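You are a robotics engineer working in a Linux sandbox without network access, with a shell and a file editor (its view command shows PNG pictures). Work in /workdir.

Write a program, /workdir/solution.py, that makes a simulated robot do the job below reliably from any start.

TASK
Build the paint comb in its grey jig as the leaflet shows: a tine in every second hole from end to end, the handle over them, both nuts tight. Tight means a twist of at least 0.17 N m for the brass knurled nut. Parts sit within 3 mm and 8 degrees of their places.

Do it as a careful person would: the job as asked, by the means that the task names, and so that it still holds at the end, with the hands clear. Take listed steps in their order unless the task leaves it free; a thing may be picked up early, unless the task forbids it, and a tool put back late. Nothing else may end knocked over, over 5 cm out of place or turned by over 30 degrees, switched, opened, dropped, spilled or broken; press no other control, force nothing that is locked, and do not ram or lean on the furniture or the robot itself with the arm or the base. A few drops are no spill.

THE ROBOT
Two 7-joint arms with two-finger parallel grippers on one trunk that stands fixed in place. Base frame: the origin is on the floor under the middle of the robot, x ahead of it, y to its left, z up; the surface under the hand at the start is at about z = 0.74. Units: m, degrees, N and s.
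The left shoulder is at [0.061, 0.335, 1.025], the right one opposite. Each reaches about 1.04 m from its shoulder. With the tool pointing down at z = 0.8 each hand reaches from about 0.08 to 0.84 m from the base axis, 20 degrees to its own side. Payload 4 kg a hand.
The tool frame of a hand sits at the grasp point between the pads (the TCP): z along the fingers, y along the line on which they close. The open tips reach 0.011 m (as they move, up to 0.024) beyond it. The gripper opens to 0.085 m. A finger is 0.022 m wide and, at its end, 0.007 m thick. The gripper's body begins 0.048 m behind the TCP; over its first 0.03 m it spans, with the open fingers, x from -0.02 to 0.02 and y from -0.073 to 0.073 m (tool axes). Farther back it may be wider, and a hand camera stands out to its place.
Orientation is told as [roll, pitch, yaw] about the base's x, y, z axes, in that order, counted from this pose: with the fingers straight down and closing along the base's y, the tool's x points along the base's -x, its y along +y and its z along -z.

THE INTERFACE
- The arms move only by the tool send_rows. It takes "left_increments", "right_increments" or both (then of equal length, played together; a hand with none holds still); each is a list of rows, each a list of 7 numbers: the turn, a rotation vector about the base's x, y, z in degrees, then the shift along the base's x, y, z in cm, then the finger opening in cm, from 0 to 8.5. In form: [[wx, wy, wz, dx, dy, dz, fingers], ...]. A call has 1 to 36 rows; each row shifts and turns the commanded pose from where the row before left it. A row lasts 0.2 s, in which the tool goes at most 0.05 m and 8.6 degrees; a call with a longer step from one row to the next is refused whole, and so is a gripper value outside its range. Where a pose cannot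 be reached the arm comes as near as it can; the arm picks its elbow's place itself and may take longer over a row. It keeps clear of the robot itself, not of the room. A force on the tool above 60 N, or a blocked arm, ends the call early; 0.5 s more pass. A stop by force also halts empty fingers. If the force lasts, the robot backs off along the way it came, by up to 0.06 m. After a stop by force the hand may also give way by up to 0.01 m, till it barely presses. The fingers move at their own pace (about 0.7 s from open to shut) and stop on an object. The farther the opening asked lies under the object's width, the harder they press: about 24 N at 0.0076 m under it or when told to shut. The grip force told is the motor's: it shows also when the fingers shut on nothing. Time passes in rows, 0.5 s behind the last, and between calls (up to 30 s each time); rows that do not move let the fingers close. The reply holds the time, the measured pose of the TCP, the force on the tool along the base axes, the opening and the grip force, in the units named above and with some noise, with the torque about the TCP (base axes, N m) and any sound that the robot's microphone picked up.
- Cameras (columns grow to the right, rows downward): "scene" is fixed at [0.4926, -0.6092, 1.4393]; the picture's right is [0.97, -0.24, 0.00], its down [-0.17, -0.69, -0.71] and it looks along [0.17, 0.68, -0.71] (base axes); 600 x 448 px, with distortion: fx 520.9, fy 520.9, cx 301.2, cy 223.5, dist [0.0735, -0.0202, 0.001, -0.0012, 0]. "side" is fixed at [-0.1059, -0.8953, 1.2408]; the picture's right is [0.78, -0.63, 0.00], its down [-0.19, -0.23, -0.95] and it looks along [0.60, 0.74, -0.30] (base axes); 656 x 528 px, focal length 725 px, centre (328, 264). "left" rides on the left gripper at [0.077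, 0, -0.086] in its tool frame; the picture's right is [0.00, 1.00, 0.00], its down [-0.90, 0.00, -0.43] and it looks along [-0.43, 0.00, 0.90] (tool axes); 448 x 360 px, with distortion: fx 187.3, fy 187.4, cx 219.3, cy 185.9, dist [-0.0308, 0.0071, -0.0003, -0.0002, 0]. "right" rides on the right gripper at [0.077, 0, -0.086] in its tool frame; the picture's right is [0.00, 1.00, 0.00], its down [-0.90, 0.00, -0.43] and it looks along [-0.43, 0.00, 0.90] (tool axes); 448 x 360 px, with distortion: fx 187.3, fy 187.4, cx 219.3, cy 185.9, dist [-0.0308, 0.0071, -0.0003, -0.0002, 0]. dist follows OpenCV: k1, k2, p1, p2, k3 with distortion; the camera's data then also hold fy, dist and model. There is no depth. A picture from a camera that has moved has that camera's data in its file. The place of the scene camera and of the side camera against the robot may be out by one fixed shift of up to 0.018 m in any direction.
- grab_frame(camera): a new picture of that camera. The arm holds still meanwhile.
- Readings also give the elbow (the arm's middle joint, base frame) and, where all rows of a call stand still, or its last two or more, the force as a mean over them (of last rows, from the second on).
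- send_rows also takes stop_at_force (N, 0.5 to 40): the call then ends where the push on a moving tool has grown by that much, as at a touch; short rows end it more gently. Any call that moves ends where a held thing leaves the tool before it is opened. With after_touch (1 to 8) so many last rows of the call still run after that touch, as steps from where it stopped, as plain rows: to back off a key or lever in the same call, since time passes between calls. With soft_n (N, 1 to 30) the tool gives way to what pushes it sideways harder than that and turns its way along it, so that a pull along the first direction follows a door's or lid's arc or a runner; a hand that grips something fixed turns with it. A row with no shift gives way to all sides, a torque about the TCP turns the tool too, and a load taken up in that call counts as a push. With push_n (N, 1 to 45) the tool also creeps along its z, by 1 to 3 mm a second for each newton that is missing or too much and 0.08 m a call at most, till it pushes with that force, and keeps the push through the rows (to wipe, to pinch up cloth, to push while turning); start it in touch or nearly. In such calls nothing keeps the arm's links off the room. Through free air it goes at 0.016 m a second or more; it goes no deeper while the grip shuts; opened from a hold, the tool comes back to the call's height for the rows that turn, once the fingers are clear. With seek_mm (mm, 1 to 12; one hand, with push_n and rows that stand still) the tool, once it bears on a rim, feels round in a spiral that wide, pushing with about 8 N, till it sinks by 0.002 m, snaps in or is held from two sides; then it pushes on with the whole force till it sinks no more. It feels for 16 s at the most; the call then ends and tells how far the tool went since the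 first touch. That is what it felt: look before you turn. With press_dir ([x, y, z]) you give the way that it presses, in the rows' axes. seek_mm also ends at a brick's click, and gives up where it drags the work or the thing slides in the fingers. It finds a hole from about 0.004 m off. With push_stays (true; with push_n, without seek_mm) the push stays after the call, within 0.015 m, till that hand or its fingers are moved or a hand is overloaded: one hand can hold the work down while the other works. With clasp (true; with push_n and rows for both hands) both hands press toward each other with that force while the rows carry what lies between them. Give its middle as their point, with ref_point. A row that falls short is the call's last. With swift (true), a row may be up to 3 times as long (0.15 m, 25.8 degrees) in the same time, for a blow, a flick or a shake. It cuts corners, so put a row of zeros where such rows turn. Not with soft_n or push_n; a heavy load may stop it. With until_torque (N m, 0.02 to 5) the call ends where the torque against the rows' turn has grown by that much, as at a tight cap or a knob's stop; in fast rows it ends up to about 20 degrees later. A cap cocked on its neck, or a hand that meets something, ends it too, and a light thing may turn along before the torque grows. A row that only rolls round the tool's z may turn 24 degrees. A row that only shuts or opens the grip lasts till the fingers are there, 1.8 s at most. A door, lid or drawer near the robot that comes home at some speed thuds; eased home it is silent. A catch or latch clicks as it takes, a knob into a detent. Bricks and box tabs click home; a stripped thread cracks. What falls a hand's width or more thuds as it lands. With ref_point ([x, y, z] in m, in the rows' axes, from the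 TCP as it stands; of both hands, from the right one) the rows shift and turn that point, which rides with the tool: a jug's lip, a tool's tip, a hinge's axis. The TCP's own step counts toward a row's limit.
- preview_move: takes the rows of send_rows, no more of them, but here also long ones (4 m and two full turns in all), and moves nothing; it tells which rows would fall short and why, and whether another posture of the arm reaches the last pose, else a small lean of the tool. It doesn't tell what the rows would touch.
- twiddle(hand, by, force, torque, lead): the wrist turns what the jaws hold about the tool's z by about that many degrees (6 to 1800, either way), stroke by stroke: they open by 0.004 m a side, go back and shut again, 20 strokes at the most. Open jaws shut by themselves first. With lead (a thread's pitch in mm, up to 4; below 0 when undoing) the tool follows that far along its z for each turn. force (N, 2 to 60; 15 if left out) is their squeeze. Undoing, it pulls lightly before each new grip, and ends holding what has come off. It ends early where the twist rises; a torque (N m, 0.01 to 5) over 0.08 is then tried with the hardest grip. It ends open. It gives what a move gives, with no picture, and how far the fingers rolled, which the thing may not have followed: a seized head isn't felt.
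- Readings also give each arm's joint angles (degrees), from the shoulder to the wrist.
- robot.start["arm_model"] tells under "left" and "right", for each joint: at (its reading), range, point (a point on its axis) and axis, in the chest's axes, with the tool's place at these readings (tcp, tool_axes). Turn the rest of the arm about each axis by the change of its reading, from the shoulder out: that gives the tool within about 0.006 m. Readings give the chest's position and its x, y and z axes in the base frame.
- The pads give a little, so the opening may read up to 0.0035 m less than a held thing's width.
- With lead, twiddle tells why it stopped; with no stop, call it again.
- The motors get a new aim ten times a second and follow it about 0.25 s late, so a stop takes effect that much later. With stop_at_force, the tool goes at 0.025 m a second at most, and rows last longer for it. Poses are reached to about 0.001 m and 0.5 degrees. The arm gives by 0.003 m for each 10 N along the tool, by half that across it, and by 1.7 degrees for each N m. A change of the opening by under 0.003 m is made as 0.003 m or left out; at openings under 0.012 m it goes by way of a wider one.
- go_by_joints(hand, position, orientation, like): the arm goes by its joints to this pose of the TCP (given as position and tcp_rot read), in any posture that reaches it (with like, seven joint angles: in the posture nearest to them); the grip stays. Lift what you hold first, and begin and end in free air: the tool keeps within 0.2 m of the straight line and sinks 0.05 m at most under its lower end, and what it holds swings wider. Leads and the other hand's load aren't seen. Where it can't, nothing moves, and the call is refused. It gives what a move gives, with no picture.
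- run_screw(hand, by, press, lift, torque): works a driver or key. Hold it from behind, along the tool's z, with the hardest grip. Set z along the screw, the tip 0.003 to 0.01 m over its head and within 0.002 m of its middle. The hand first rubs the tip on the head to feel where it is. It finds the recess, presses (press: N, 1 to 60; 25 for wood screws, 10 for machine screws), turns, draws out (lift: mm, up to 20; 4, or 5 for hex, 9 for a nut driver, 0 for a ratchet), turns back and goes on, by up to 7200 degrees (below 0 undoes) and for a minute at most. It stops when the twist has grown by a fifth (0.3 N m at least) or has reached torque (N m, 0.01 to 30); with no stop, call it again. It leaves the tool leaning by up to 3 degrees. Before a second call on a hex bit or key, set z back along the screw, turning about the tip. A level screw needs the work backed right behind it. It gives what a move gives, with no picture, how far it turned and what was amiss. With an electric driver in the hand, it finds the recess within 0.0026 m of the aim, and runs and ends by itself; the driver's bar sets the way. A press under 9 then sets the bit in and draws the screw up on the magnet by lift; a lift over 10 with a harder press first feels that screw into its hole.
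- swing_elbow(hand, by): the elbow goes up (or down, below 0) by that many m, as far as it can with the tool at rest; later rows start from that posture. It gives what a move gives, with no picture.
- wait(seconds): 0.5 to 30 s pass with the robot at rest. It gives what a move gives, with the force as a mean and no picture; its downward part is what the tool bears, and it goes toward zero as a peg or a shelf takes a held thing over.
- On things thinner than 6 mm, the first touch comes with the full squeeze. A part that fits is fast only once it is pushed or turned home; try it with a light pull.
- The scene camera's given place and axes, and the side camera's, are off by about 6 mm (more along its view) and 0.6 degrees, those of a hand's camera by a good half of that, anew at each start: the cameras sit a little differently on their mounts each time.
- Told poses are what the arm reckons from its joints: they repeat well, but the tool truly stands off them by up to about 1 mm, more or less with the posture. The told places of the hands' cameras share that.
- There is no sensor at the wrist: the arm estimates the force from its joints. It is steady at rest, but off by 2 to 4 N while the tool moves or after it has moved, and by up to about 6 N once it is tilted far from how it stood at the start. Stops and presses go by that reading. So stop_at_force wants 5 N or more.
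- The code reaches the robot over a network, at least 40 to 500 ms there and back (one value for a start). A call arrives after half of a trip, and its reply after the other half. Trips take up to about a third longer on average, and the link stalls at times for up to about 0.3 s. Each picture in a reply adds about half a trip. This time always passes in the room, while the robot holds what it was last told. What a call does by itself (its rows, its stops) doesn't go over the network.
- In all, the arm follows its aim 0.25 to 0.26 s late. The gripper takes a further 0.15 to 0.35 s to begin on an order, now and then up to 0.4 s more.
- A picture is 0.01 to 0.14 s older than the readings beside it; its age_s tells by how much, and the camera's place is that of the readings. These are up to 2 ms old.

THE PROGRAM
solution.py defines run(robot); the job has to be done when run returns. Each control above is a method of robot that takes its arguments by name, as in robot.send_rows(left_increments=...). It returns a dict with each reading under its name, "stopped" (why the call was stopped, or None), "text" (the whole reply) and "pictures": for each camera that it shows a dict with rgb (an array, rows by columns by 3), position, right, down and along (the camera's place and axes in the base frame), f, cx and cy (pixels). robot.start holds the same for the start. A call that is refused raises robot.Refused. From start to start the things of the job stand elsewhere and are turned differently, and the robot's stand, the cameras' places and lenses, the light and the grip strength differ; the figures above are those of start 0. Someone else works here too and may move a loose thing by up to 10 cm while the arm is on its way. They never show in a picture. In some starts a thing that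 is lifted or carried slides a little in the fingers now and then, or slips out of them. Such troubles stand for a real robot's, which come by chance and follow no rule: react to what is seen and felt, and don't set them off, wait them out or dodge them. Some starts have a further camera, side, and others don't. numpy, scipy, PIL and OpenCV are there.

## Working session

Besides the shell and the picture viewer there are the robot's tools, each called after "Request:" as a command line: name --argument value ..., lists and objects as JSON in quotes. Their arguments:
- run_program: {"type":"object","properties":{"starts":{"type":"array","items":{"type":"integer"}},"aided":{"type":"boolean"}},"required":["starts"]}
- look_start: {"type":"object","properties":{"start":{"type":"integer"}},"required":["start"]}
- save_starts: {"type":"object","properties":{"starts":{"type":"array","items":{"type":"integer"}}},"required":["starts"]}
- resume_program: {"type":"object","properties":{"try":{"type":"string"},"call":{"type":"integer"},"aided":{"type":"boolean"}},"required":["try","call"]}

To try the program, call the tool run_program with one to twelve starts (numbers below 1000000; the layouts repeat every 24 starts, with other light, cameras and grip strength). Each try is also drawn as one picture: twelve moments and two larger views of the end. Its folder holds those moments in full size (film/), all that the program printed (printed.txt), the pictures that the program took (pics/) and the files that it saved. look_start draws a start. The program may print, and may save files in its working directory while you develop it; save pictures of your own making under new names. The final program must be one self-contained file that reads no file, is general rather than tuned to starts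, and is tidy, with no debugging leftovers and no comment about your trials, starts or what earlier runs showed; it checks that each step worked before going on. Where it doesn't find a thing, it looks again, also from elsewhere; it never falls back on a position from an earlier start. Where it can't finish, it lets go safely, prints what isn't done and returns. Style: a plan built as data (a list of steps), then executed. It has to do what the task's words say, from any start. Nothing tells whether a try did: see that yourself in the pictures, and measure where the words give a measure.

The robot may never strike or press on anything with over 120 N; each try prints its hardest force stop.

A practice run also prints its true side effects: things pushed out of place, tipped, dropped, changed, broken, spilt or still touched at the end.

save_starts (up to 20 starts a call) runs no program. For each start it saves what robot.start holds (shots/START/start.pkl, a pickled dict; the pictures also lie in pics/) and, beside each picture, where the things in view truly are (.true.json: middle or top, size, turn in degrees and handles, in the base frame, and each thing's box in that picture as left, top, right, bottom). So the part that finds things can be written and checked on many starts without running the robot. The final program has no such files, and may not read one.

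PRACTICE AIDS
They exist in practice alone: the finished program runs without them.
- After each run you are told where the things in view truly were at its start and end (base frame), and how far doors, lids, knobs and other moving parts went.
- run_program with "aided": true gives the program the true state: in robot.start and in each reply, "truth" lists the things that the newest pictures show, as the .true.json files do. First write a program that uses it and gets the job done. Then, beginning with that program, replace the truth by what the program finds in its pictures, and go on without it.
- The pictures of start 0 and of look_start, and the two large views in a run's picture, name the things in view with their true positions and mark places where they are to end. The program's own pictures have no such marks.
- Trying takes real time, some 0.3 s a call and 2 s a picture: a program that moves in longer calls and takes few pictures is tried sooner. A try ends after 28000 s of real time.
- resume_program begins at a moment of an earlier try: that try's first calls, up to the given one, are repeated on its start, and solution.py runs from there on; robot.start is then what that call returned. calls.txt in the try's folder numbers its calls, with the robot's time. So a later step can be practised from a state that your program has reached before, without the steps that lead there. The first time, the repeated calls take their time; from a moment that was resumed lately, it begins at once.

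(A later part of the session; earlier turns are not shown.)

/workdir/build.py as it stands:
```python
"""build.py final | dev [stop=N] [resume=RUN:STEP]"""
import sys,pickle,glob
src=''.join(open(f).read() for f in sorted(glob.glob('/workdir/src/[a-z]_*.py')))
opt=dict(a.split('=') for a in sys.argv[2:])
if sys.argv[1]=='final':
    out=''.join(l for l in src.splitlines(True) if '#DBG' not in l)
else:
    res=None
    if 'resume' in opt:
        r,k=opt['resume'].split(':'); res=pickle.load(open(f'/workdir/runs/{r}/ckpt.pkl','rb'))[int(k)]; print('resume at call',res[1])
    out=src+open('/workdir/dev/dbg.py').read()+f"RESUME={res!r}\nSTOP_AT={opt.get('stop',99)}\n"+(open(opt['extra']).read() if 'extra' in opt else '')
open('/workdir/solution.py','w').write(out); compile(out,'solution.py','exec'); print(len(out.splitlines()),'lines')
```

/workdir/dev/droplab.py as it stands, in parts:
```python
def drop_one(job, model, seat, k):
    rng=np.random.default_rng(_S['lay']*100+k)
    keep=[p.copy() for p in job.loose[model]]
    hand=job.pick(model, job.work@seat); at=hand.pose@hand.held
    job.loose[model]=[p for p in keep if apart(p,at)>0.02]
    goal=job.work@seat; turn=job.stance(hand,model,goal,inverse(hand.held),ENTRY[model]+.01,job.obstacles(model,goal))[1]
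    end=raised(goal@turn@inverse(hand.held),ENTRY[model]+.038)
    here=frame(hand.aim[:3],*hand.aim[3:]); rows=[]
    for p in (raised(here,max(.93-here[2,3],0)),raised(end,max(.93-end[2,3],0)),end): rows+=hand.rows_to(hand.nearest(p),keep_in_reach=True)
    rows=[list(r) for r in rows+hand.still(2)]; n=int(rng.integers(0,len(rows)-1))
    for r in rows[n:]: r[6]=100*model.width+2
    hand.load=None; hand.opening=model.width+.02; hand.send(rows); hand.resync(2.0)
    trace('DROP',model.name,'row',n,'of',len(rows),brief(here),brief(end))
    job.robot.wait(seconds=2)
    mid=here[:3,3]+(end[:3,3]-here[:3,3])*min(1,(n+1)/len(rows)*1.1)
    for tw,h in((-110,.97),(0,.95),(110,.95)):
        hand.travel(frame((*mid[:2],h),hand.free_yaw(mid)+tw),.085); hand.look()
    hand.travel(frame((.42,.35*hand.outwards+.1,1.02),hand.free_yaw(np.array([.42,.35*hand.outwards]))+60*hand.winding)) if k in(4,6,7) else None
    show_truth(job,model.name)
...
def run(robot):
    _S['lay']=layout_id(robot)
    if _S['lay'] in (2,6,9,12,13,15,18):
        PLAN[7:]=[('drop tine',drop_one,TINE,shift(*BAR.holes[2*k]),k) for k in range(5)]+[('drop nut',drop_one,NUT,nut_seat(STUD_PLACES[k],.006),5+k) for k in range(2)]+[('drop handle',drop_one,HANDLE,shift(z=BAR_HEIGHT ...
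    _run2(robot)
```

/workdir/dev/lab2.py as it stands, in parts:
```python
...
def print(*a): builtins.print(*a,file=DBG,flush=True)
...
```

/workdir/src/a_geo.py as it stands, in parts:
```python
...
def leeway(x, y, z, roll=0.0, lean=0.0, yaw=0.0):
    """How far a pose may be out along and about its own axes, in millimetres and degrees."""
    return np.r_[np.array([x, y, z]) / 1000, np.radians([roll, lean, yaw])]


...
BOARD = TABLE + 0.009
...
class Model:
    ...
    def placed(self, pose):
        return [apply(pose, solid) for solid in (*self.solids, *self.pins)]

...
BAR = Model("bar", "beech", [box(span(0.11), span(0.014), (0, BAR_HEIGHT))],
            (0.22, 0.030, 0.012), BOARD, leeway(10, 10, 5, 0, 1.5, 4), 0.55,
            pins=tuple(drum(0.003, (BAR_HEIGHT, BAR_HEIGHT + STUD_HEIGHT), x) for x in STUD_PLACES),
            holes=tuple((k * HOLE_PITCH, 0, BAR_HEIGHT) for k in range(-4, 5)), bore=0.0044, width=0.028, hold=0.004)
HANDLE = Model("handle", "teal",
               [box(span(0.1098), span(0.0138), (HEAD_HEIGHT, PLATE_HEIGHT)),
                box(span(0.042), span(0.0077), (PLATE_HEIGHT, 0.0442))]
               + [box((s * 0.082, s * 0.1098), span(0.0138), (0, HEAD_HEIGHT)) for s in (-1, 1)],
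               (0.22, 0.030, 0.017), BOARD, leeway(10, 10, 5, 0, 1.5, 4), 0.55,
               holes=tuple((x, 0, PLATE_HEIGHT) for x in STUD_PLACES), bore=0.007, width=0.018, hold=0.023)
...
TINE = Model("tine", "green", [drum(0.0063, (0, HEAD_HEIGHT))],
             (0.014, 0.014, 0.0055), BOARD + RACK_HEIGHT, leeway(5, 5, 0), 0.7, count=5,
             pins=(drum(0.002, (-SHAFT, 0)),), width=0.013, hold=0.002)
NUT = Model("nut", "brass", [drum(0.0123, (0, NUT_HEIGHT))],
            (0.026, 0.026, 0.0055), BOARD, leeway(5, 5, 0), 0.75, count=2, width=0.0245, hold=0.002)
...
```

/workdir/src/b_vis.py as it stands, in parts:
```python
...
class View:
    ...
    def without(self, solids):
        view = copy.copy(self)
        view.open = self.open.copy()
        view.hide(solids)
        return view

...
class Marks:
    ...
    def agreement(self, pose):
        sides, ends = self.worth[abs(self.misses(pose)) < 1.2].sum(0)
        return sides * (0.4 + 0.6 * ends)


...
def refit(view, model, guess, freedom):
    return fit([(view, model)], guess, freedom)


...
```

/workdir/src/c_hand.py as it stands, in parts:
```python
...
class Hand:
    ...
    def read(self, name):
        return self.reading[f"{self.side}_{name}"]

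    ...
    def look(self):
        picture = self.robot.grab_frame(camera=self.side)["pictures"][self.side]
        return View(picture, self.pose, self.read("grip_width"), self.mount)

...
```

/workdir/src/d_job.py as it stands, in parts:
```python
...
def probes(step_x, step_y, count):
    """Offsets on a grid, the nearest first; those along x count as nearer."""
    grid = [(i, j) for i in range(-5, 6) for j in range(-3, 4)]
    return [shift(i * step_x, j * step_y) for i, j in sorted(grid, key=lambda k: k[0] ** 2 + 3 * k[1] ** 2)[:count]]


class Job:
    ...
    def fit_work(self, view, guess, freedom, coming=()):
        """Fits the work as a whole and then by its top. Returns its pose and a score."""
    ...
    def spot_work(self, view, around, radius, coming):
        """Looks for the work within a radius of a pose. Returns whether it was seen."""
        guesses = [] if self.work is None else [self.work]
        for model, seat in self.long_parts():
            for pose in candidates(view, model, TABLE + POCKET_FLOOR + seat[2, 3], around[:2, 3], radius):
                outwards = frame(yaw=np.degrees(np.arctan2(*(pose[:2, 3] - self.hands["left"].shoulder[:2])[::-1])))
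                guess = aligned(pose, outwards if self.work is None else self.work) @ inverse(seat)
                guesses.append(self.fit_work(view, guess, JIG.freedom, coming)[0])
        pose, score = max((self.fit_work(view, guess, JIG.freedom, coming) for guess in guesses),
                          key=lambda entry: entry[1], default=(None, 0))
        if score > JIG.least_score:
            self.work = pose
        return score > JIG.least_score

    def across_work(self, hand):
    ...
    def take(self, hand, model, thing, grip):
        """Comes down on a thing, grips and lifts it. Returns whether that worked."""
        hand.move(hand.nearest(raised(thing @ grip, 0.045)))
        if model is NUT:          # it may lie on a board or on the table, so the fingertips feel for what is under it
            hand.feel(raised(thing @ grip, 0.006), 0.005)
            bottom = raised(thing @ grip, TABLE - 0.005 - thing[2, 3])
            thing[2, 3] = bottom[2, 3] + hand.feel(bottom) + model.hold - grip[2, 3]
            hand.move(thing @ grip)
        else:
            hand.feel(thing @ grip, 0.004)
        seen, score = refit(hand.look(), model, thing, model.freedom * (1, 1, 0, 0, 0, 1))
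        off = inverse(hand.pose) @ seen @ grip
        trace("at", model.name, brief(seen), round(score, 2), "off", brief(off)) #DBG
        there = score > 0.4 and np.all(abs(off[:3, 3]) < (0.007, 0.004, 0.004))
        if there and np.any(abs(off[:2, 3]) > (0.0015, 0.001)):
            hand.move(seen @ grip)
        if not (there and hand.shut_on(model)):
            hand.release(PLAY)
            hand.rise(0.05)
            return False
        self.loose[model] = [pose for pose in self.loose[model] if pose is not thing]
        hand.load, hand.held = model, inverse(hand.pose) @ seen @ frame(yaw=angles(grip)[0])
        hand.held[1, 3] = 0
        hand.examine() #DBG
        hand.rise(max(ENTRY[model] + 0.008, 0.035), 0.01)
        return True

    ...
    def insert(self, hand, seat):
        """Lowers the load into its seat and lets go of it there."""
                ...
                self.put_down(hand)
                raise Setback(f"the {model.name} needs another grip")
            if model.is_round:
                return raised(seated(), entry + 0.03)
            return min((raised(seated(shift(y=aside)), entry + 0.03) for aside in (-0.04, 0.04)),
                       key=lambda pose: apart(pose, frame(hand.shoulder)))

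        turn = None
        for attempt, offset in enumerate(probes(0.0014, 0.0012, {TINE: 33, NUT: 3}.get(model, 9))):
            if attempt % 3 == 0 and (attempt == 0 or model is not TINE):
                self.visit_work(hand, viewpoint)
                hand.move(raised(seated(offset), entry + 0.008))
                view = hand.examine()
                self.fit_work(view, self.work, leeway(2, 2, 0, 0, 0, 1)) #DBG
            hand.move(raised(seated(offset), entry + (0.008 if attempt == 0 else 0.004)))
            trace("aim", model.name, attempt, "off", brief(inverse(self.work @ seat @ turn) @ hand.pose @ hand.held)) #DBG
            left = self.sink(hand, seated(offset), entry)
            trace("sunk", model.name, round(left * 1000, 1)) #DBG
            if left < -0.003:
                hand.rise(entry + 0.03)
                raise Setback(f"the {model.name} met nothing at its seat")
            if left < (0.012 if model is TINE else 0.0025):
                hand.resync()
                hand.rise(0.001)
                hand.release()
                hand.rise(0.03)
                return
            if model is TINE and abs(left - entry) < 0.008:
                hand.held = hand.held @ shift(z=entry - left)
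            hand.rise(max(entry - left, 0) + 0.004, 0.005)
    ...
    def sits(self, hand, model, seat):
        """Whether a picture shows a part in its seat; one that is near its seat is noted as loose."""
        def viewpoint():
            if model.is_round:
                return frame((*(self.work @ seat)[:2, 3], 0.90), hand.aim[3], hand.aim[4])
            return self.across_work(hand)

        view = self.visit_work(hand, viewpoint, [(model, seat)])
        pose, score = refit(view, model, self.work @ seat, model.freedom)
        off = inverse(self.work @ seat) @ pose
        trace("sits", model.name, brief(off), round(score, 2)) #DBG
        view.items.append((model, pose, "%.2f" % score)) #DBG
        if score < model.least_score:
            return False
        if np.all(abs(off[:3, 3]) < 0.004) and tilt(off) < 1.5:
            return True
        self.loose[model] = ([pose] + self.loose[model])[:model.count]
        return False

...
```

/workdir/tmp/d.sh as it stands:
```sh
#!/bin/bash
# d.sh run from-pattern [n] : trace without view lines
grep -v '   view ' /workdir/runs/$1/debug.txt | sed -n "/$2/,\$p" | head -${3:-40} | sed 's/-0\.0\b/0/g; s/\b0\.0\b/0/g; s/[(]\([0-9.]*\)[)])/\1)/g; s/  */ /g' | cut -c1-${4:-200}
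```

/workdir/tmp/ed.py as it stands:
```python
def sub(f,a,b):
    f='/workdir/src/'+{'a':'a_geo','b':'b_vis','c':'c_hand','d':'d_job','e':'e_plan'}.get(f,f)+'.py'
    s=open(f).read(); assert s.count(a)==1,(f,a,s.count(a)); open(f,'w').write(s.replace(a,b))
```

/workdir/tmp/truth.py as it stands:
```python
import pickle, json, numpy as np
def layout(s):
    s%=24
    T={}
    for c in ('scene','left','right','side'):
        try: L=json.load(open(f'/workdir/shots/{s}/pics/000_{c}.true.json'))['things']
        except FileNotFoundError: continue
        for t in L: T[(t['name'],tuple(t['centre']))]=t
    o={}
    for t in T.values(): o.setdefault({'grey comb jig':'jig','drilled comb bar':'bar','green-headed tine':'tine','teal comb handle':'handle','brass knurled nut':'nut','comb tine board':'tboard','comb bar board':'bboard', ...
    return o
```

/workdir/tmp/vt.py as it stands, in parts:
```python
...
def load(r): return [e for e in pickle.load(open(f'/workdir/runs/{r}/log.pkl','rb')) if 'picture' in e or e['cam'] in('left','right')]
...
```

View /workdir/tmp/a.png

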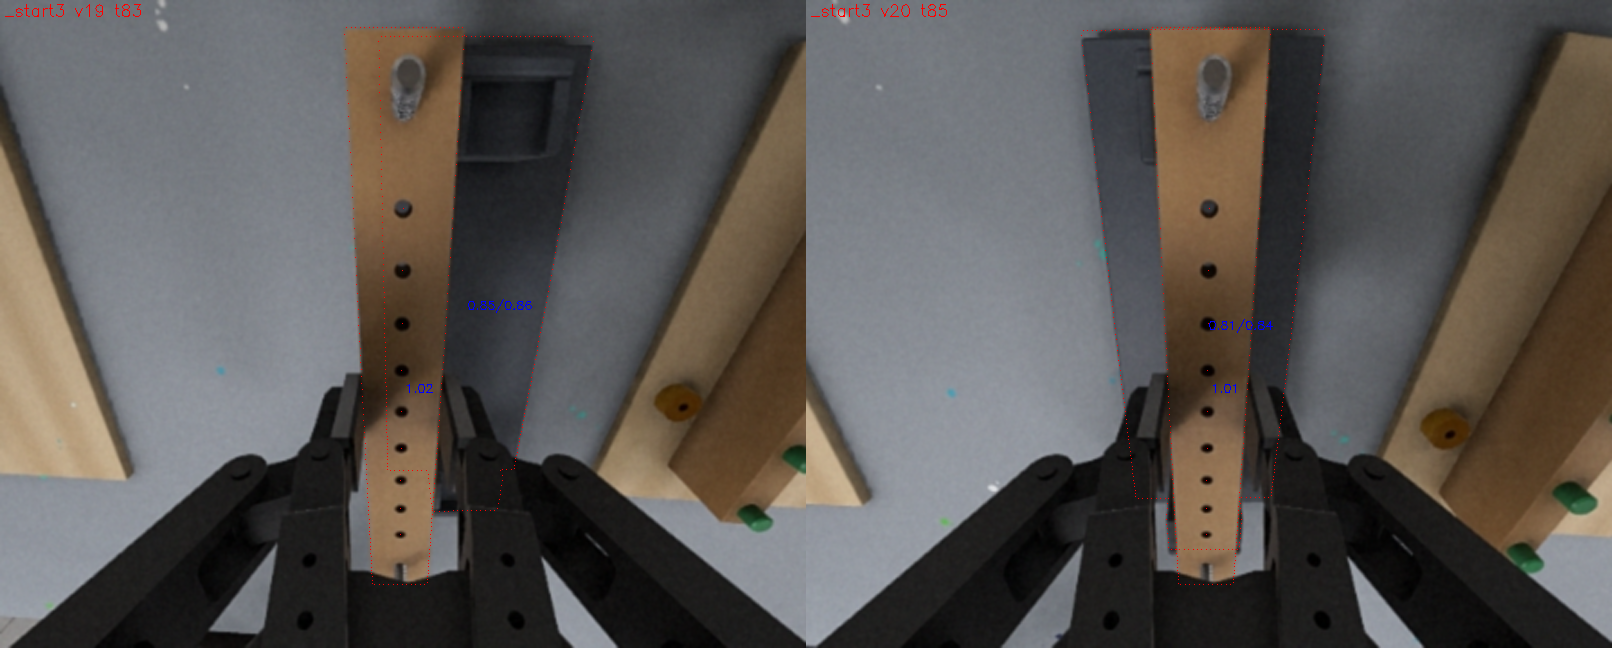

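```bash
cd /workdir && tmp/d.sh 019_start3 'STEP 7' 900 150 | grep -E 'aim|sunk|held|SETB|STEP|sits|at ' | sed 's/ abs.*//' | head -60; tmp/d.sh 019_start3 'STEP 12' 900 150 | grep -E 'work|sits' | head -12
```

```text
 199.3 #133 STEP 7 drop a tine into hole 1
 209.7 #140 at tine (528.2 -154.8 799.0|0 0 0) 0.94 off (-0.4 -1.1 0.8|0 0 0)
 213.8 #144 held tine (0.2 -0.3 0|0 0 0) 0.36
 218.7 #147 held tine (0 0.5 0|0 0 0) 0.71
 222.9 #151 held tine (0.1 0.1 0|0 0 0) 0.71
 224.5 #152 aim tine 0 off (0.4 -0.2 57.0|0.1 -0.2 0)
 231.4 #155 sunk tine -0.1
 236.8 #160 sits tine (0 -0.6 0|0 0 0) 1.0
 236.8 #160 STEP 8 drop a tine into hole 3
 253.4 #168 at tine (578.6 -154.1 799.0|0 0 0) 1.0 off (-1.0 -0.7 -0.4|-0.1 -0.4 -0.1)
 255.0 #170 held tine (-0.2 0.3 0|0 0 0) 0.67
 259.9 #173 held tine (0.3 -0.4 0|0 0 0) 0.62
 262.8 #176 held tine (0 -0.5 0|0 0 0) 0.8
 264.4 #177 aim tine 0 off (0.5 0.3 55.8|0.1 0.2 -0.1)
 272.9 #181 sunk tine -0.2
 277.8 #186 sits tine (0.6 0.1 0|0 0 0) 1.0
 277.8 #186 STEP 9 drop a tine into hole 5
 286.9 #192 at tine (628.6 -154.0 799.0|0 0 0) 0.89 off (0.3 0.2 1.2|0.1 -0.3 0)
 288.6 #194 held tine (-0.3 -0.2 0|0 0 0) 0.67
 293.4 #197 held tine (0.2 -0.7 0|0 0 0) 0.71
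 296.4 #200 held tine (0.1 0.3 0|0 0 0) 0.62
 298.0 #201 aim tine 0 off (0.4 -0.6 56.3|0.2 0.2 0.2)
 304.8 #204 sunk tine 0.2
 309.8 #209 sits tine (0.8 0.2 0|0 0 0) 1.0
 309.8 #209 STEP 10 drop a tine into hole 7
 317.5 #214 at tine (678.3 -154.1 799.0|0 0 0) 0.94 off (0.2 0.3 0.8|0 0.5 -0.3)
 319.0 #216 held tine (0 -0.5 0|0 0 0) 0.58
 324.1 #219 held tine (0.1 0.1 0|0 0 0) 0.87
 325.7 #221 held tine (0.1 -0.1 0|0 0 0) 0.87
 327.3 #222 aim tine 0 off (0.5 0.4 55.1|0.1 -0.4 0.3)
 334.2 #225 sunk tine -0.1
 339.1 #230 sits tine (0.6 -0.2 0|0 0 0) 1.0
 339.1 #230 STEP 11 drop a tine into hole 9
 347.0 #235 at tine (728.4 -154.1 799.0|0 0 0) 1.0 off (-0.1 0 1.6|0 -0.4 -0.3)
 348.6 #237 held tine (-0.1 -0.2 0|0 0 0) 0.77
 353.6 #240 held tine (-0.4 -0.6 0|0 0 0) 0.87
 355.3 #242 held tine (0.4 0 0|0 0 0) 0.87
 359.5 #245 aim tine 0 off (-0.5 -0.3 56.4|0.4 0.3 0.2)
 366.3 #248 sunk tine 0
 370.8 #253 sits tine (1.7 0.2 0|0 0 0) 1.0
 370.8 #253 STEP 12 set the handle over the tines
 382.9 #259 at handle (568.4 484.5 748.6|46.4 -1.0 0) 1.0 off (-1.0 1.1 0.7|0.3 -0.1 0)
 387.0 #263 held handle (0.1 0.5 -1.2|-0.1 1.2 0) 1.0
 392.8 #266 held handle (-0.9 -0.2 -0.3|0 -0.2 0) 1.0
 394.7 #268 held handle (0.6 0.1 0.5|-0.1 0 0) 1.01
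 396.3 #269 aim handle 0 off (0.1 0.5 39.8|-0.3 0.2 -0.1)
 404.2 #273 sunk handle 2.4
 410.9 #278 sits handle (0.1 -0.5 5.6|0.8 2.6 0) 1.0
 410.9 #278 SETBACK set the handle over the tines the handle is not in its seat
 422.0 #285 at handle (624.6 43.3 814.6|7.3 0.9 0) 0.73 off (1.5 0.6 0.6|0.2 0.1 -0.1)
 426.3 #289 held handle (-1.1 0.4 -4.4|-0.2 0.3 0) 0.94
 430.0 #292 held handle (0.2 0.2 0.1|0.2 -0.2 0) 1.01
 431.9 #294 held handle (-0.3 -0.5 0.1|0 0 0) 1.01
 434.7 #296 aim handle 0 off (-0.2 0.2 38.1|0 -0.2 0)
 442.5 #300 sunk handle 2.6
 445.9 #302 aim handle 1 off (-0.9 0.3 34.0|0 0.1 -0.1)
 451.4 #305 sunk handle 2.5
 458.4 #310 sits handle (0.4 -1.1 5.5|0.3 1.9 0) 1.0
 458.4 #310 SETBACK set the handle over the tines the handle is not in its seat
 466.9 #315 at handle (624.8 42.3 814.7|6.6 1.0 0) 0.68 off (1.1 0.6 0.4|0.1 0.3 -0.6)
 392.8 #266 work (625.2 44.0 792.0|6.9 0 0) 0.88 0.93 (1.4 -0.7 0|-0.2 0 0)
 394.7 #268 work (624.5 44.0 792.0|6.6 0 0) 0.92 0 (-0.7 0.1 0|-0.3 0 0)
 410.9 #278 work (624.4 44.0 792.0|6.6 0 0) 0.98 0 (-0.8 0.1 0|-0.3 0 0)
 410.9 #278 sits handle (0.1 -0.5 5.6|0.8 2.6 0) 1.0
 430.0 #292 work (624.8 42.9 792.0|6.6 0 0) 0.93 0.93 (0.3 -1.2 0|0 0 0)
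 431.9 #294 work (627.8 44.5 792.0|6.6 0 0) 0.85 0 (3.1 1.2 0|0 0 0)
 458.4 #310 work (624.6 44.2 792.0|6.6 0 0) 0.96 0 (-0.1 1.4 0|0 0 0)
 458.4 #310 sits handle (0.4 -1.1 5.5|0.3 1.9 0) 1.0
 472.3 #320 work (625.4 42.7 792.0|6.6 0 0) 0.97 0.94 (0.6 -1.6 0|0 0 0)
 474.1 #322 work (627.8 44.3 792.0|6.6 0 0) 0.82 0 (2.6 1.3 0|-0.1 0 0)
 490.2 #332 work (624.5 44.0 792.0|6.6 0 0) 0.98 0 (-0.7 1.4 0|0 0 0)
 490.2 #332 sits handle (0.9 -1.2 5.4|0.1 0.8 0) 0.99
```

```bash
cd /workdir && cat > tmp/q.py <<'E'
import pickle,sys
L=pickle.load(open(f'/workdir/runs/{sys.argv[1]}/log.pkl','rb')); last=None
for i,e in enumerate(L):
    T=[(t['centre'],t['size'],t['yaw'],t['tilt'],t['foot_top_z']) for t in e['truth'] or [] if t['name'].endswith(sys.argv[2])]
    if T and T!=last and float(sys.argv[3])<=e['t']<=float(sys.argv[4]): print(i,round(e['t']),*T); last=T
E
python tmp/q.py 019_start3 handle 0 430; python - <<'E'
import sys; sys.path.insert(0,'/workdir/tmp')
from truth import *
for s in range(24):
    o=layout(s); print(s,[(t['size'],t['tilt'],t['foot_top_z']) for k in('handle','bar') for t in o.get(k,[])])
E
grep -B1 '#278 work' runs/019_start3/debug.txt | head -1
```

```text
0 5 ([0.569, 0.486, 0.768], [0.22, 0.028, 0.045], 46.0, 3, [0.74, 0.795])
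64 387 ([0.569, 0.486, 0.768], [0.22, 0.028, 0.045], 46.0, 3, [0.74, 0.796])
65 393 ([0.62, 0.085, 0.89], [0.22, 0.028, 0.045], 7.0, 1, [0.866, 0.914])
66 395 ([0.625, 0.044, 0.868], [0.22, 0.028, 0.045], 7.0, 1, [0.844, 0.892])
67 411 ([0.626, 0.044, 0.83], [0.22, 0.028, 0.045], 7.0, 0, [0.808, 0.853])
70 426 ([0.626, 0.043, 0.831], [0.22, 0.028, 0.045], 7.0, 1, [0.808, 0.853])
71 430 ([0.619, 0.084, 0.89], [0.22, 0.028, 0.045], 7.0, 1, [0.867, 0.914])
0 [([0.22, 0.028, 0.045], 3, [0.74, 0.795]), ([0.22, 0.028, 0.047], 0, [0.749, 0.796])]
1 [([0.22, 0.028, 0.045], 0, [0.749, 0.794]), ([0.22, 0.028, 0.047], 0, [0.749, 0.796])]
2 [([0.22, 0.028, 0.045], 3, [0.74, 0.795]), ([0.22, 0.028, 0.047], 0, [0.749, 0.796])]
3 [([0.22, 0.028, 0.045], 3, [0.74, 0.795]), ([0.22, 0.028, 0.047], 0, [0.749, 0.796])]
4 [([0.22, 0.028, 0.045], 0, [0.749, 0.794]), ([0.22, 0.028, 0.047], 90, [0.74, 0.768])]
5 [([0.22, 0.028, 0.045], 0, [0.749, 0.794]), ([0.22, 0.028, 0.047], 0, [0.749, 0.796])]
6 [([0.22, 0.028, 0.045], 3, [0.74, 0.795]), ([0.22, 0.028, 0.047], 0, [0.749, 0.796])]
7 [([0.22, 0.028, 0.045], 3, [0.74, 0.795]), ([0.22, 0.028, 0.047], 0, [0.749, 0.796])]
8 [([0.22, 0.028, 0.045], 0, [0.749, 0.794]), ([0.22, 0.028, 0.047], 0, [0.749, 0.796])]
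9 [([0.22, 0.028, 0.045], 0, [0.749, 0.794]), ([0.22, 0.028, 0.047], 0, [0.749, 0.796])]
10 [([0.22, 0.028, 0.045], 3, [0.74, 0.795]), ([0.22, 0.028, 0.047], 0, [0.749, 0.796])]
11 [([0.22, 0.028, 0.045], 0, [0.749, 0.794]), ([0.22, 0.028, 0.047], 0, [0.749, 0.796])]
12 [([0.22, 0.028, 0.045], 3, [0.74, 0.795]), ([0.22, 0.028, 0.047], 0, [0.749, 0.796])]
13 [([0.22, 0.028, 0.045], 0, [0.749, 0.794]), ([0.22, 0.028, 0.047], 0, [0.749, 0.796])]
14 [([0.22, 0.028, 0.045], 3, [0.74, 0.795]), ([0.22, 0.028, 0.047], 0, [0.749, 0.796])]
15 [([0.22, 0.028, 0.045], 0, [0.749, 0.794]), ([0.22, 0.028, 0.047], 0, [0.749, 0.796])]
16 [([0.22, 0.028, 0.045], 0, [0.749, 0.794]), ([0.22, 0.028, 0.047], 0, [0.749, 0.796])]
17 [([0.22, 0.028, 0.045], 0, [0.749, 0.794]), ([0.22, 0.028, 0.047], 0, [0.749, 0.796])]
18 [([0.22, 0.028, 0.045], 0, [0.749, 0.794]), ([0.22, 0.028, 0.047], 0, [0.749, 0.796])]
19 [([0.22, 0.028, 0.045], 3, [0.74, 0.795]), ([0.22, 0.028, 0.047], 0, [0.749, 0.796])]
20 [([0.22, 0.028, 0.045], 0, [0.749, 0.794]), ([0.22, 0.028, 0.047], 0, [0.749, 0.796])]
21 [([0.22, 0.028, 0.045], 3, [0.74, 0.795]), ([0.22, 0.028, 0.047], 12, [0.74, 0.8])]
22 [([0.22, 0.028, 0.045], 3, [0.74, 0.795]), ([0.22, 0.028, 0.047], 0, [0.749, 0.796])]
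23 [([0.22, 0.028, 0.045], 3, [0.74, 0.795]), ([0.22, 0.028, 0.047], 0, [0.749, 0.796])]
 410.9 #278    view 67
```

```bash
cd /workdir && python - <<'E'
exec(open('tmp/ed.py').read())
sub('d','refit(hand.look(), model, thing, model.freedom * (1, 1, 0, 0, 0, 1))','refit(hand.look(), model, thing, leeway(2.5, 2.5, 0, 0, 0, 0 if model.is_round else 1))')
sub('d','''                self.work = pose
                return view
''','''                if self.fitted:   # from so near, the bare jig shows only one of its ends
                    self.work = pose
                return view
''')
sub('d','''        pose, score = refit(view, model, self.work @ seat, model.freedom)
        off =''','''        if model is HANDLE:
            view = view.without(BAR.placed(self.work)[1:])
        pose, score = refit(view, model, self.work @ seat, model.freedom)
        off =''')
sub('d','if left < (0.012 if model is TINE else 0.0025):','if left < {BAR: 0.0035, TINE: 0.012, HANDLE: 0.005, NUT: 0.003}[model]:')
sub('d','probes(0.0014, 0.0012, {TINE: 33, NUT: 3}.get(model, 9))','probes(0.0014 if model is TINE else 0.002, 0.0013, {TINE: 33, NUT: 3}.get(model, 15))')
sub('d','''                self.fit_work(view, self.work, leeway(2, 2, 0, 0, 0, 1)) #DBG
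''','')
sub('b','return sides * (0.4 + 0.6 * ends)','return min(sides, 1) * (0.4 + 0.6 * min(ends, 1))')
sub('a','(0.22, 0.030, 0.017), BOARD, leeway(10, 10, 5, 0, 1.5, 4)','(0.22, 0.030, 0.017), BOARD, leeway(10, 10, 5, 0, 2.5, 4)')
s=open('dev/droplab.py').read()
s=s.replace("n=int(rng.integers(0,len(rows)-1))","n=int(rng.integers(0,len(rows)-1)) if rng.random()<.6 else len(rows)-1").replace("(2,6,9,12,13,15,18)","(2,6,9,12,15,18)")
open('dev/droplab.py','w').write(s)
E
python build.py dev extra=dev/droplab.py
```

```text
1321 lines
```

Request:
run_program --starts '[1,2,7,9,12,14,15,18,30,8]' --aided true

```text
start 1: the program ran to its end; ended at 802 s after 436 calls; force stops 0; side effects: none; picture: runs/020_start1/film.png
truly, at the start (base frame, m): grey comb jig middle [0.678, 0.15, 0.77], turned -90.0 degrees; drilled comb bar middle [0.661, 0.422, 0.772], turned -13.0 degrees; green-headed tine middle [0.572, -0.101, 0.78], turned -89.0 degrees; green-headed tine middle [0.622, -0.1, 0.78], turned -89.0 degrees; green-headed tine middle [0.672, -0.098, 0.78], turned -89.0 degrees; green-headed tine middle [0.722, -0.097, 0.78], turned -89.0 degrees; green-headed tine middle [0.772, -0.096, 0.78], turned -89.0 degrees; teal comb handle middle [0.615, 0.569, 0.771], turned -176.0 degrees; brass knurled nut middle [0.616, -0.17, 0.754], turned -24.0 degrees; brass knurled nut middle [0.709, -0.06, 0.754], turned 59.0 degrees; comb tine board middle [0.673, -0.143, 0.769], turned -89.0 degrees
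truly, at the end (base frame, m): grey comb jig middle [0.678, 0.15, 0.77], turned -90.0 degrees; drilled comb bar middle [0.678, 0.15, 0.815], turned -90.0 degrees; green-headed tine middle [0.677, 0.22, 0.789], turned -144.0 degrees; green-headed tine middle [0.677, 0.185, 0.789], turned -110.0 degrees; green-headed tine middle [0.677, 0.15, 0.789], turned -128.0 degrees; green-headed tine middle [0.678, 0.115, 0.789], turned -49.0 degrees; green-headed tine middle [0.679, 0.08, 0.789], turned -37.0 degrees; teal comb handle middle [0.678, 0.151, 0.83], turned 90.0 degrees; brass knurled nut middle [0.677, 0.244, 0.832], turned 17.0 degrees; brass knurled nut middle [0.678, 0.056, 0.832], turned 93.0 degrees; comb bar board middle [0.622, 0.475, 0.744], turned -78.0 degrees
lay the bar in the jig: the bar could not be picked up
lay the bar in the jig: the bar could not be picked up
The comb is built.

start 2: the program ran to its end; ended at 440 s after 220 calls; force stops 0; side effects: none; picture: runs/020_start2/film.png
truly, at the start (base frame, m): grey comb jig middle [0.678, 0.15, 0.77], turned -90.0 degrees; drilled comb bar middle [0.68, 0.403, 0.772], turned -10.0 degrees; green-headed tine middle [0.58, -0.132, 0.78], turned -90.0 degrees; green-headed tine middle [0.63, -0.133, 0.78], turned -90.0 degrees; green-headed tine middle [0.68, -0.133, 0.78], turned -90.0 degrees; green-headed tine middle [0.73, -0.133, 0.78], turned -90.0 degrees; green-headed tine middle [0.78, -0.134, 0.78], turned -90.0 degrees; teal comb handle middle [0.69, 0.54, 0.768], turned 164.0 degrees; brass knurled nut middle [0.629, -0.223, 0.754], turned -90.0 degrees; brass knurled nut middle [0.735, -0.212, 0.754], turned -80.0 degrees; comb tine board middle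 [0.68, -0.178, 0.769], turned -90.0 degrees; comb bar board middle [0.652, 0.437, 0.744], turned -82.0 degrees; comb leaflet middle [0.939, 0.162, 0.873], turned -89.0 degrees
truly, at the end (base frame, m): grey comb jig middle [0.678, 0.15, 0.77], turned -90.0 degrees; drilled comb bar middle [0.68, 0.403, 0.772], turned -10.0 degrees; green-headed tine middle [0.58, -0.132, 0.78], turned -90.0 degrees; green-headed tine middle [0.63, -0.133, 0.78], turned -90.0 degrees; green-headed tine middle [0.68, -0.133, 0.78], turned -90.0 degrees; green-headed tine middle [0.73, -0.133, 0.78], turned -90.0 degrees; green-headed tine middle [0.78, -0.134, 0.78], turned -90.0 degrees; teal comb handle middle [0.69, 0.54, 0.768], turned 164.0 degrees; brass knurled nut middle [0.629, -0.223, 0.754], turned -90.0 degrees; brass knurled nut middle [0.735, -0.212, 0.754], turned -80.0 degrees; comb bar board middle [0.652, 0.437, 0.744], turned -82.0 degrees
lay the bar in the jig: the bar could not be picked up
lay the bar in the jig: the bar could not be picked up
lay the bar in the jig: the bar could not be picked up
lay the bar in the jig: the bar could not be picked up
lay the bar in the jig: the bar could not be picked up
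Not done: lay the bar in the jig; drop tine; drop tine; drop tine; drop tine; drop tine; drop nut; drop nut; drop handle

start 7: the program ran to its end; ended at 939 s after 431 calls; force stops 0; side effects: none; picture: runs/020_start7/film.png
truly, at the start (base frame, m): grey comb jig middle [0.728, 0.1, 0.77], turned -90.0 degrees; drilled comb bar middle [0.73, 0.299, 0.772], turned -6.0 degrees; green-headed tine middle [0.622, -0.146, 0.78], turned -100.0 degrees; green-headed tine middle [0.671, -0.155, 0.78], turned -100.0 degrees; green-headed tine middle [0.72, -0.163, 0.78], turned -100.0 degrees; green-headed tine middle [0.769, -0.172, 0.78], turned -100.0 degrees; green-headed tine middle [0.819, -0.18, 0.78], turned -100.0 degrees; teal comb handle middle [0.677, 0.495, 0.768], turned -29.0 degrees; brass knurled nut middle [0.673, -0.209, 0.754], turned 128.0 degrees; brass knurled nut middle [0.768, -0.231, 0.754], turned -94.0 degrees; comb tine board middle [0.712, -0.208, 0.769], turned -100.0 degrees
truly, at the end (base frame, m): grey comb jig middle [0.728, 0.1, 0.77], turned -90.0 degrees; drilled comb bar middle [0.728, 0.101, 0.815], turned -90.0 degrees; green-headed tine middle [0.728, 0.171, 0.789], turned -135.0 degrees; green-headed tine middle [0.728, 0.136, 0.789], turned -105.0 degrees; green-headed tine middle [0.728, 0.101, 0.789], turned -135.0 degrees; green-headed tine middle [0.728, 0.066, 0.789], turned -15.0 degrees; green-headed tine middle [0.728, 0.032, 0.789], turned -40.0 degrees; teal comb handle middle [0.727, 0.1, 0.83], turned -90.0 degrees; brass knurled nut middle [0.728, 0.007, 0.832], turned 119.0 degrees; brass knurled nut middle [0.727, 0.195, 0.832], turned -106.0 degrees; comb bar board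 middle [0.727, 0.394, 0.744], turned -89.0 degrees
set the handle over the tines: the handle is not in its seat
The comb is built.

start 9: the program ran to its end; ended at 525 s after 329 calls; force stops 0; side effects: none; picture: runs/020_start9/film.png
truly, at the start (base frame, m): grey comb jig middle [0.678, 0.25, 0.77], turned -90.0 degrees; drilled comb bar middle [0.65, 0.486, 0.772], turned 0.0 degrees; green-headed tine middle [0.578, -0.005, 0.78], turned -90.0 degrees; green-headed tine middle [0.628, -0.005, 0.78], turned -90.0 degrees; green-headed tine middle [0.678, -0.005, 0.78], turned -90.0 degrees; green-headed tine middle [0.728, -0.005, 0.78], turned -90.0 degrees; green-headed tine middle [0.778, -0.005, 0.78], turned -90.0 degrees; teal comb handle middle [0.681, 0.616, 0.771], turned -169.0 degrees; brass knurled nut middle [0.631, -0.077, 0.754], turned -107.0 degrees; brass knurled nut middle [0.728, -0.095, 0.754], turned -90.0 degrees; comb tine board middle [0.678, -0.05, 0.769], turned -90.0 degrees; comb bar board middle [0.65, 0.536, 0.744], turned -90.0 degrees; comb leaflet middle [0.943, 0.25, 0.873], turned -90.0 degrees
truly, at the end (base frame, m): grey comb jig middle [0.678, 0.25, 0.77], turned -90.0 degrees; drilled comb bar middle [0.678, 0.251, 0.815], turned -90.0 degrees; green-headed tine middle [0.64, 0.207, 0.756], turned -14.0 degrees; green-headed tine middle [0.678, 0.285, 0.789], turned -65.0 degrees; green-headed tine middle [0.679, 0.25, 0.789], turned -77.0 degrees; green-headed tine middle [0.624, 0.369, 0.745], turned -176.0 degrees; green-headed tine middle [0.702, 0.052, 0.754], turned -91.0 degrees; teal comb handle middle [0.681, 0.616, 0.771], turned -169.0 degrees; brass knurled nut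 middle [0.702, -0.036, 0.754], turned -111.0 degrees; brass knurled nut middle [0.728, -0.095, 0.754], turned -90.0 degrees; comb bar board middle [0.65, 0.536, 0.744], turned -90.0 degrees
drop nut: the nut could not be picked up
drop nut: the nut could not be picked up
drop nut: the nut could not be picked up
drop nut: the nut could not be picked up
drop nut: the nut could not be picked up
Not done: drop nut; drop nut; drop handle

start 12: the program ran to its end; ended at 552 s after 349 calls; force stops 0; side effects: none; picture: runs/020_start12/film.png
truly, at the start (base frame, m): grey comb jig middle [0.628, 0.1, 0.77], turned -90.0 degrees; drilled comb bar middle [0.578, 0.334, 0.772], turned 28.0 degrees; green-headed tine middle [0.528, -0.155, 0.78], turned -90.0 degrees; green-headed tine middle [0.578, -0.155, 0.78], turned -90.0 degrees; green-headed tine middle [0.628, -0.155, 0.78], turned -90.0 degrees; green-headed tine middle [0.678, -0.155, 0.78], turned -90.0 degrees; green-headed tine middle [0.728, -0.155, 0.78], turned -90.0 degrees; teal comb handle middle [0.578, 0.521, 0.768], turned -93.0 degrees; brass knurled nut middle [0.584, -0.118, 0.754], turned 169.0 degrees; brass knurled nut middle [0.672, -0.119, 0.754], turned -174.0 degrees; comb tine board middle [0.628, -0.2, 0.769], turned -90.0 degrees
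truly, at the end (base frame, m): grey comb jig middle [0.628, 0.1, 0.77], turned -90.0 degrees; drilled comb bar middle [0.628, 0.101, 0.815], turned -90.0 degrees; green-headed tine middle [0.595, 0.061, 0.756], turned -155.0 degrees; green-headed tine middle [0.573, -0.17, 0.78], turned -95.0 degrees; green-headed tine middle [0.689, 0.051, 0.751], turned -55.0 degrees; green-headed tine middle [0.615, -0.089, 0.749], turned -3.0 degrees; green-headed tine middle [0.628, 0.03, 0.789], turned -18.0 degrees; teal comb handle middle [0.578, 0.521, 0.768], turned -93.0 degrees; brass knurled nut middle [0.576, -0.133, 0.754], turned 173.0 degrees; brass knurled nut middle [0.664, -0.129, 0.754], turned -170.0 degrees; comb bar board middle [0.624, 0.403, 0.744], turned -86.0 degrees; comb tine board middle [0.625, -0.212, 0.769], turned -87.0 degrees
check the left camera: the bar went out of sight
drop nut: the nut could not be picked up
drop nut: the nut could not be picked up
drop nut: the nut could not be picked up
drop nut: the nut could not be picked up
drop nut: the nut could not be picked up
Not done: drop nut; drop nut; drop handle

start 14: the program ran to its end; ended at 662 s after 367 calls; force stops 0; side effects: none; picture: runs/020_start14/film.png
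truly, at the start (base frame, m): grey comb jig middle [0.678, 0.15, 0.77], turned -90.0 degrees; drilled comb bar middle [0.679, 0.423, 0.772], turned 2.0 degrees; green-headed tine middle [0.572, -0.117, 0.78], turned -95.0 degrees; green-headed tine middle [0.622, -0.121, 0.78], turned -95.0 degrees; green-headed tine middle [0.672, -0.125, 0.78], turned -95.0 degrees; green-headed tine middle [0.721, -0.129, 0.78], turned -95.0 degrees; green-headed tine middle [0.771, -0.133, 0.78], turned -95.0 degrees; teal comb handle middle [0.617, 0.575, 0.768], turned -143.0 degrees; brass knurled nut middle [0.616, -0.025, 0.745], turned -24.0 degrees; brass knurled nut middle [0.714, -0.219, 0.754], turned -95.0 degrees; comb tine board middle [0.668, -0.17, 0.769], turned -95.0 degrees; comb bar board middle [0.639, 0.456, 0.744], turned -94.0 degrees
truly, at the end (base frame, m): grey comb jig middle [0.678, 0.15, 0.77], turned -90.0 degrees; drilled comb bar middle [0.678, 0.151, 0.815], turned -90.0 degrees; green-headed tine middle [0.679, 0.221, 0.789], turned -123.0 degrees; green-headed tine middle [0.678, 0.185, 0.789], turned -99.0 degrees; green-headed tine middle [0.679, 0.15, 0.789], turned 164.0 degrees; green-headed tine middle [0.679, 0.116, 0.789], turned -18.0 degrees; green-headed tine middle [0.678, 0.08, 0.789], turned -45.0 degrees; teal comb handle middle [0.678, 0.151, 0.83], turned 90.0 degrees; brass knurled nut middle [0.678, 0.245, 0.832], turned -20.0 degrees; brass knurled nut middle [0.678, 0.057, 0.838], turned -76.0 degrees; comb bar board middle [0.639, 0.456, 0.744], turned -94.0 degrees
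set the handle over the tines: the handle slipped out of the fingers
set the second nut on its stud: the nut is not in its seat
set the second nut on its stud: the nut was not found
set the second nut on its stud: the nut was not found
set the second nut on its stud: the nut was not found
set the second nut on its stud: the nut was not found
Not done: set the second nut on its stud; tighten the second nut

start 15: the program ran to its end; ended at 428 s after 223 calls; force stops 0; side effects: none; picture: runs/020_start15/film.png
truly, at the start (base frame, m): grey comb jig middle [0.678, 0.15, 0.77], turned -90.0 degrees; drilled comb bar middle [0.675, 0.554, 0.772], turned -25.0 degrees; green-headed tine middle [0.569, -0.092, 0.78], turned -87.0 degrees; green-headed tine middle [0.619, -0.089, 0.78], turned -87.0 degrees; green-headed tine middle [0.669, -0.087, 0.78], turned -87.0 degrees; green-headed tine middle [0.718, -0.085, 0.78], turned -87.0 degrees; green-headed tine middle [0.768, -0.082, 0.78], turned -87.0 degrees; teal comb handle middle [0.63, 0.394, 0.771], turned 9.0 degrees; brass knurled nut middle [0.623, -0.179, 0.754], turned -87.0 degrees; brass knurled nut middle [0.723, -0.175, 0.754], turned -87.0 degrees; comb tine board middle [0.671, -0.132, 0.769], turned -87.0 degrees; comb bar board middle [0.63, 0.457, 0.744], turned -104.0 degrees
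truly, at the end (base frame, m): grey comb jig middle [0.678, 0.15, 0.77], turned -90.0 degrees; drilled comb bar middle [0.678, 0.15, 0.815], turned -90.0 degrees; green-headed tine middle [0.774, 0.459, 0.754], turned 162.0 degrees; green-headed tine middle [0.653, 0.085, 0.756], turned -18.0 degrees; green-headed tine middle [0.644, 0.207, 0.756], turned -137.0 degrees; green-headed tine middle [0.678, 0.115, 0.789], turned -105.0 degrees; green-headed tine middle [0.815, 0.108, 0.745], turned -4.0 degrees; teal comb handle middle [0.678, 0.147, 0.856], turned -90.0 degrees; brass knurled nut middle [0.678, 0.244, 0.838], turned -66.0 degrees; brass knurled nut middle [0.73, -0.156, 0.754], turned 72.0 degrees; comb bar board middle [0.63, 0.457, 0.744], turned -104.0 degrees
The comb is built.

start 18: the program ran to its end; ended at 557 s after 331 calls; force stops 0; side effects: none; picture: runs/020_start18/film.png
truly, at the start (base frame, m): grey comb jig middle [0.678, 0.05, 0.77], turned -90.0 degrees; drilled comb bar middle [0.625, 0.311, 0.772], turned -11.0 degrees; green-headed tine middle [0.572, -0.182, 0.78], turned -91.0 degrees; green-headed tine middle [0.622, -0.183, 0.78], turned -91.0 degrees; green-headed tine middle [0.672, -0.183, 0.78], turned -91.0 degrees; green-headed tine middle [0.722, -0.184, 0.78], turned -91.0 degrees; green-headed tine middle [0.772, -0.184, 0.78], turned -91.0 degrees; teal comb handle middle [0.653, 0.436, 0.771], turned -148.0 degrees; brass knurled nut middle [0.621, -0.273, 0.754], turned -91.0 degrees; brass knurled nut middle [0.716, -0.218, 0.754], turned -91.0 degrees; comb tine board middle [0.671, -0.228, 0.769], turned -91.0 degrees; comb bar board middle [0.661, 0.375, 0.744], turned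 -96.0 degrees
truly, at the end (base frame, m): 
drop nut: the nut could not be picked up
drop nut: the nut could not be picked up
drop nut: the nut could not be picked up
drop nut: the nut could not be picked up
drop nut: the nut could not be picked up
Not done: drop nut; drop handle

start 30: the program ran to its end; ended at 377 s after 203 calls; force stops 0; side effects: none; picture: runs/020_start30/film.png
truly, at the start (base frame, m): grey comb jig middle [0.629, 0.077, 0.77], turned -148.0 degrees; drilled comb bar middle [0.612, 0.292, 0.772], turned 147.0 degrees; green-headed tine middle [0.528, -0.155, 0.78], turned -90.0 degrees; green-headed tine middle [0.578, -0.155, 0.78], turned -90.0 degrees; green-headed tine middle [0.628, -0.155, 0.78], turned -90.0 degrees; green-headed tine middle [0.678, -0.155, 0.78], turned -90.0 degrees; green-headed tine middle [0.728, -0.155, 0.78], turned -90.0 degrees; teal comb handle middle [0.695, 0.397, 0.768], turned -3.0 degrees; brass knurled nut middle [0.579, -0.108, 0.754], turned -164.0 degrees; brass knurled nut middle [0.678, -0.245, 0.754], turned -90.0 degrees; comb tine board middle [0.628, -0.2, 0.769], turned -90.0 degrees
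truly, at the end (base frame, m): grey comb jig middle [0.629, 0.077, 0.77], turned -148.0 degrees; drilled comb bar middle [0.629, 0.077, 0.815], turned -148.0 degrees; green-headed tine middle [0.577, 0.004, 0.756], turned -42.0 degrees; green-headed tine middle [0.6, 0.059, 0.789], turned -82.0 degrees; green-headed tine middle [0.694, -0.079, 0.75], turned -108.0 degrees; green-headed tine middle [0.689, 0.049, 0.751], turned 40.0 degrees; green-headed tine middle [0.701, 0.092, 0.756], turned -17.0 degrees; teal comb handle middle [0.629, 0.077, 0.866], turned 33.0 degrees; brass knurled nut middle [0.55, 0.028, 0.838], turned 153.0 degrees; brass knurled nut middle [0.709, 0.127, 0.838], turned -73.0 degrees; comb bar board middle [0.605, 0.402, 0.744], turned -93.0 degrees
The comb is built.

start 8: the program ran to its end; ended at 733 s after 409 calls; force stops 0; side effects: none; picture: runs/020_start8/film.png
truly, at the start (base frame, m): grey comb jig middle [0.684, 0.16, 0.77], turned 21.0 degrees; drilled comb bar middle [0.671, 0.466, 0.772], turned -1.0 degrees; green-headed tine middle [0.575, -0.072, 0.78], turned -93.0 degrees; green-headed tine middle [0.625, -0.075, 0.78], turned -93.0 degrees; green-headed tine middle [0.675, -0.078, 0.78], turned -93.0 degrees; green-headed tine middle [0.725, -0.081, 0.78], turned -93.0 degrees; green-headed tine middle [0.775, -0.084, 0.78], turned -93.0 degrees; teal comb handle middle [0.645, 0.554, 0.771], turned -25.0 degrees; brass knurled nut middle [0.618, -0.146, 0.754], turned -28.0 degrees; brass knurled nut middle [0.729, -0.142, 0.754], turned -115.0 degrees; comb tine board middle [0.672, -0.123, 0.769], turned -93.0 degrees
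truly, at the end (base frame, m): grey comb jig middle [0.684, 0.16, 0.77], turned 21.0 degrees; drilled comb bar middle [0.684, 0.159, 0.815], turned 21.0 degrees; green-headed tine middle [0.618, 0.134, 0.789], turned -24.0 degrees; green-headed tine middle [0.651, 0.147, 0.789], turned -84.0 degrees; green-headed tine middle [0.684, 0.159, 0.789], turned -92.0 degrees; green-headed tine middle [0.716, 0.172, 0.789], turned -81.0 degrees; green-headed tine middle [0.749, 0.185, 0.789], turned -53.0 degrees; teal comb handle middle [0.684, 0.16, 0.83], turned 21.0 degrees; brass knurled nut middle [0.596, 0.125, 0.832], turned -8.0 degrees; brass knurled nut middle [0.771, 0.194, 0.832], turned -105.0 degrees; comb bar board middle [0.672, 0.516, 0.744], turned -91.0 degrees
check the left camera: the bar was not seen in one place from all sides
The comb is built.
```

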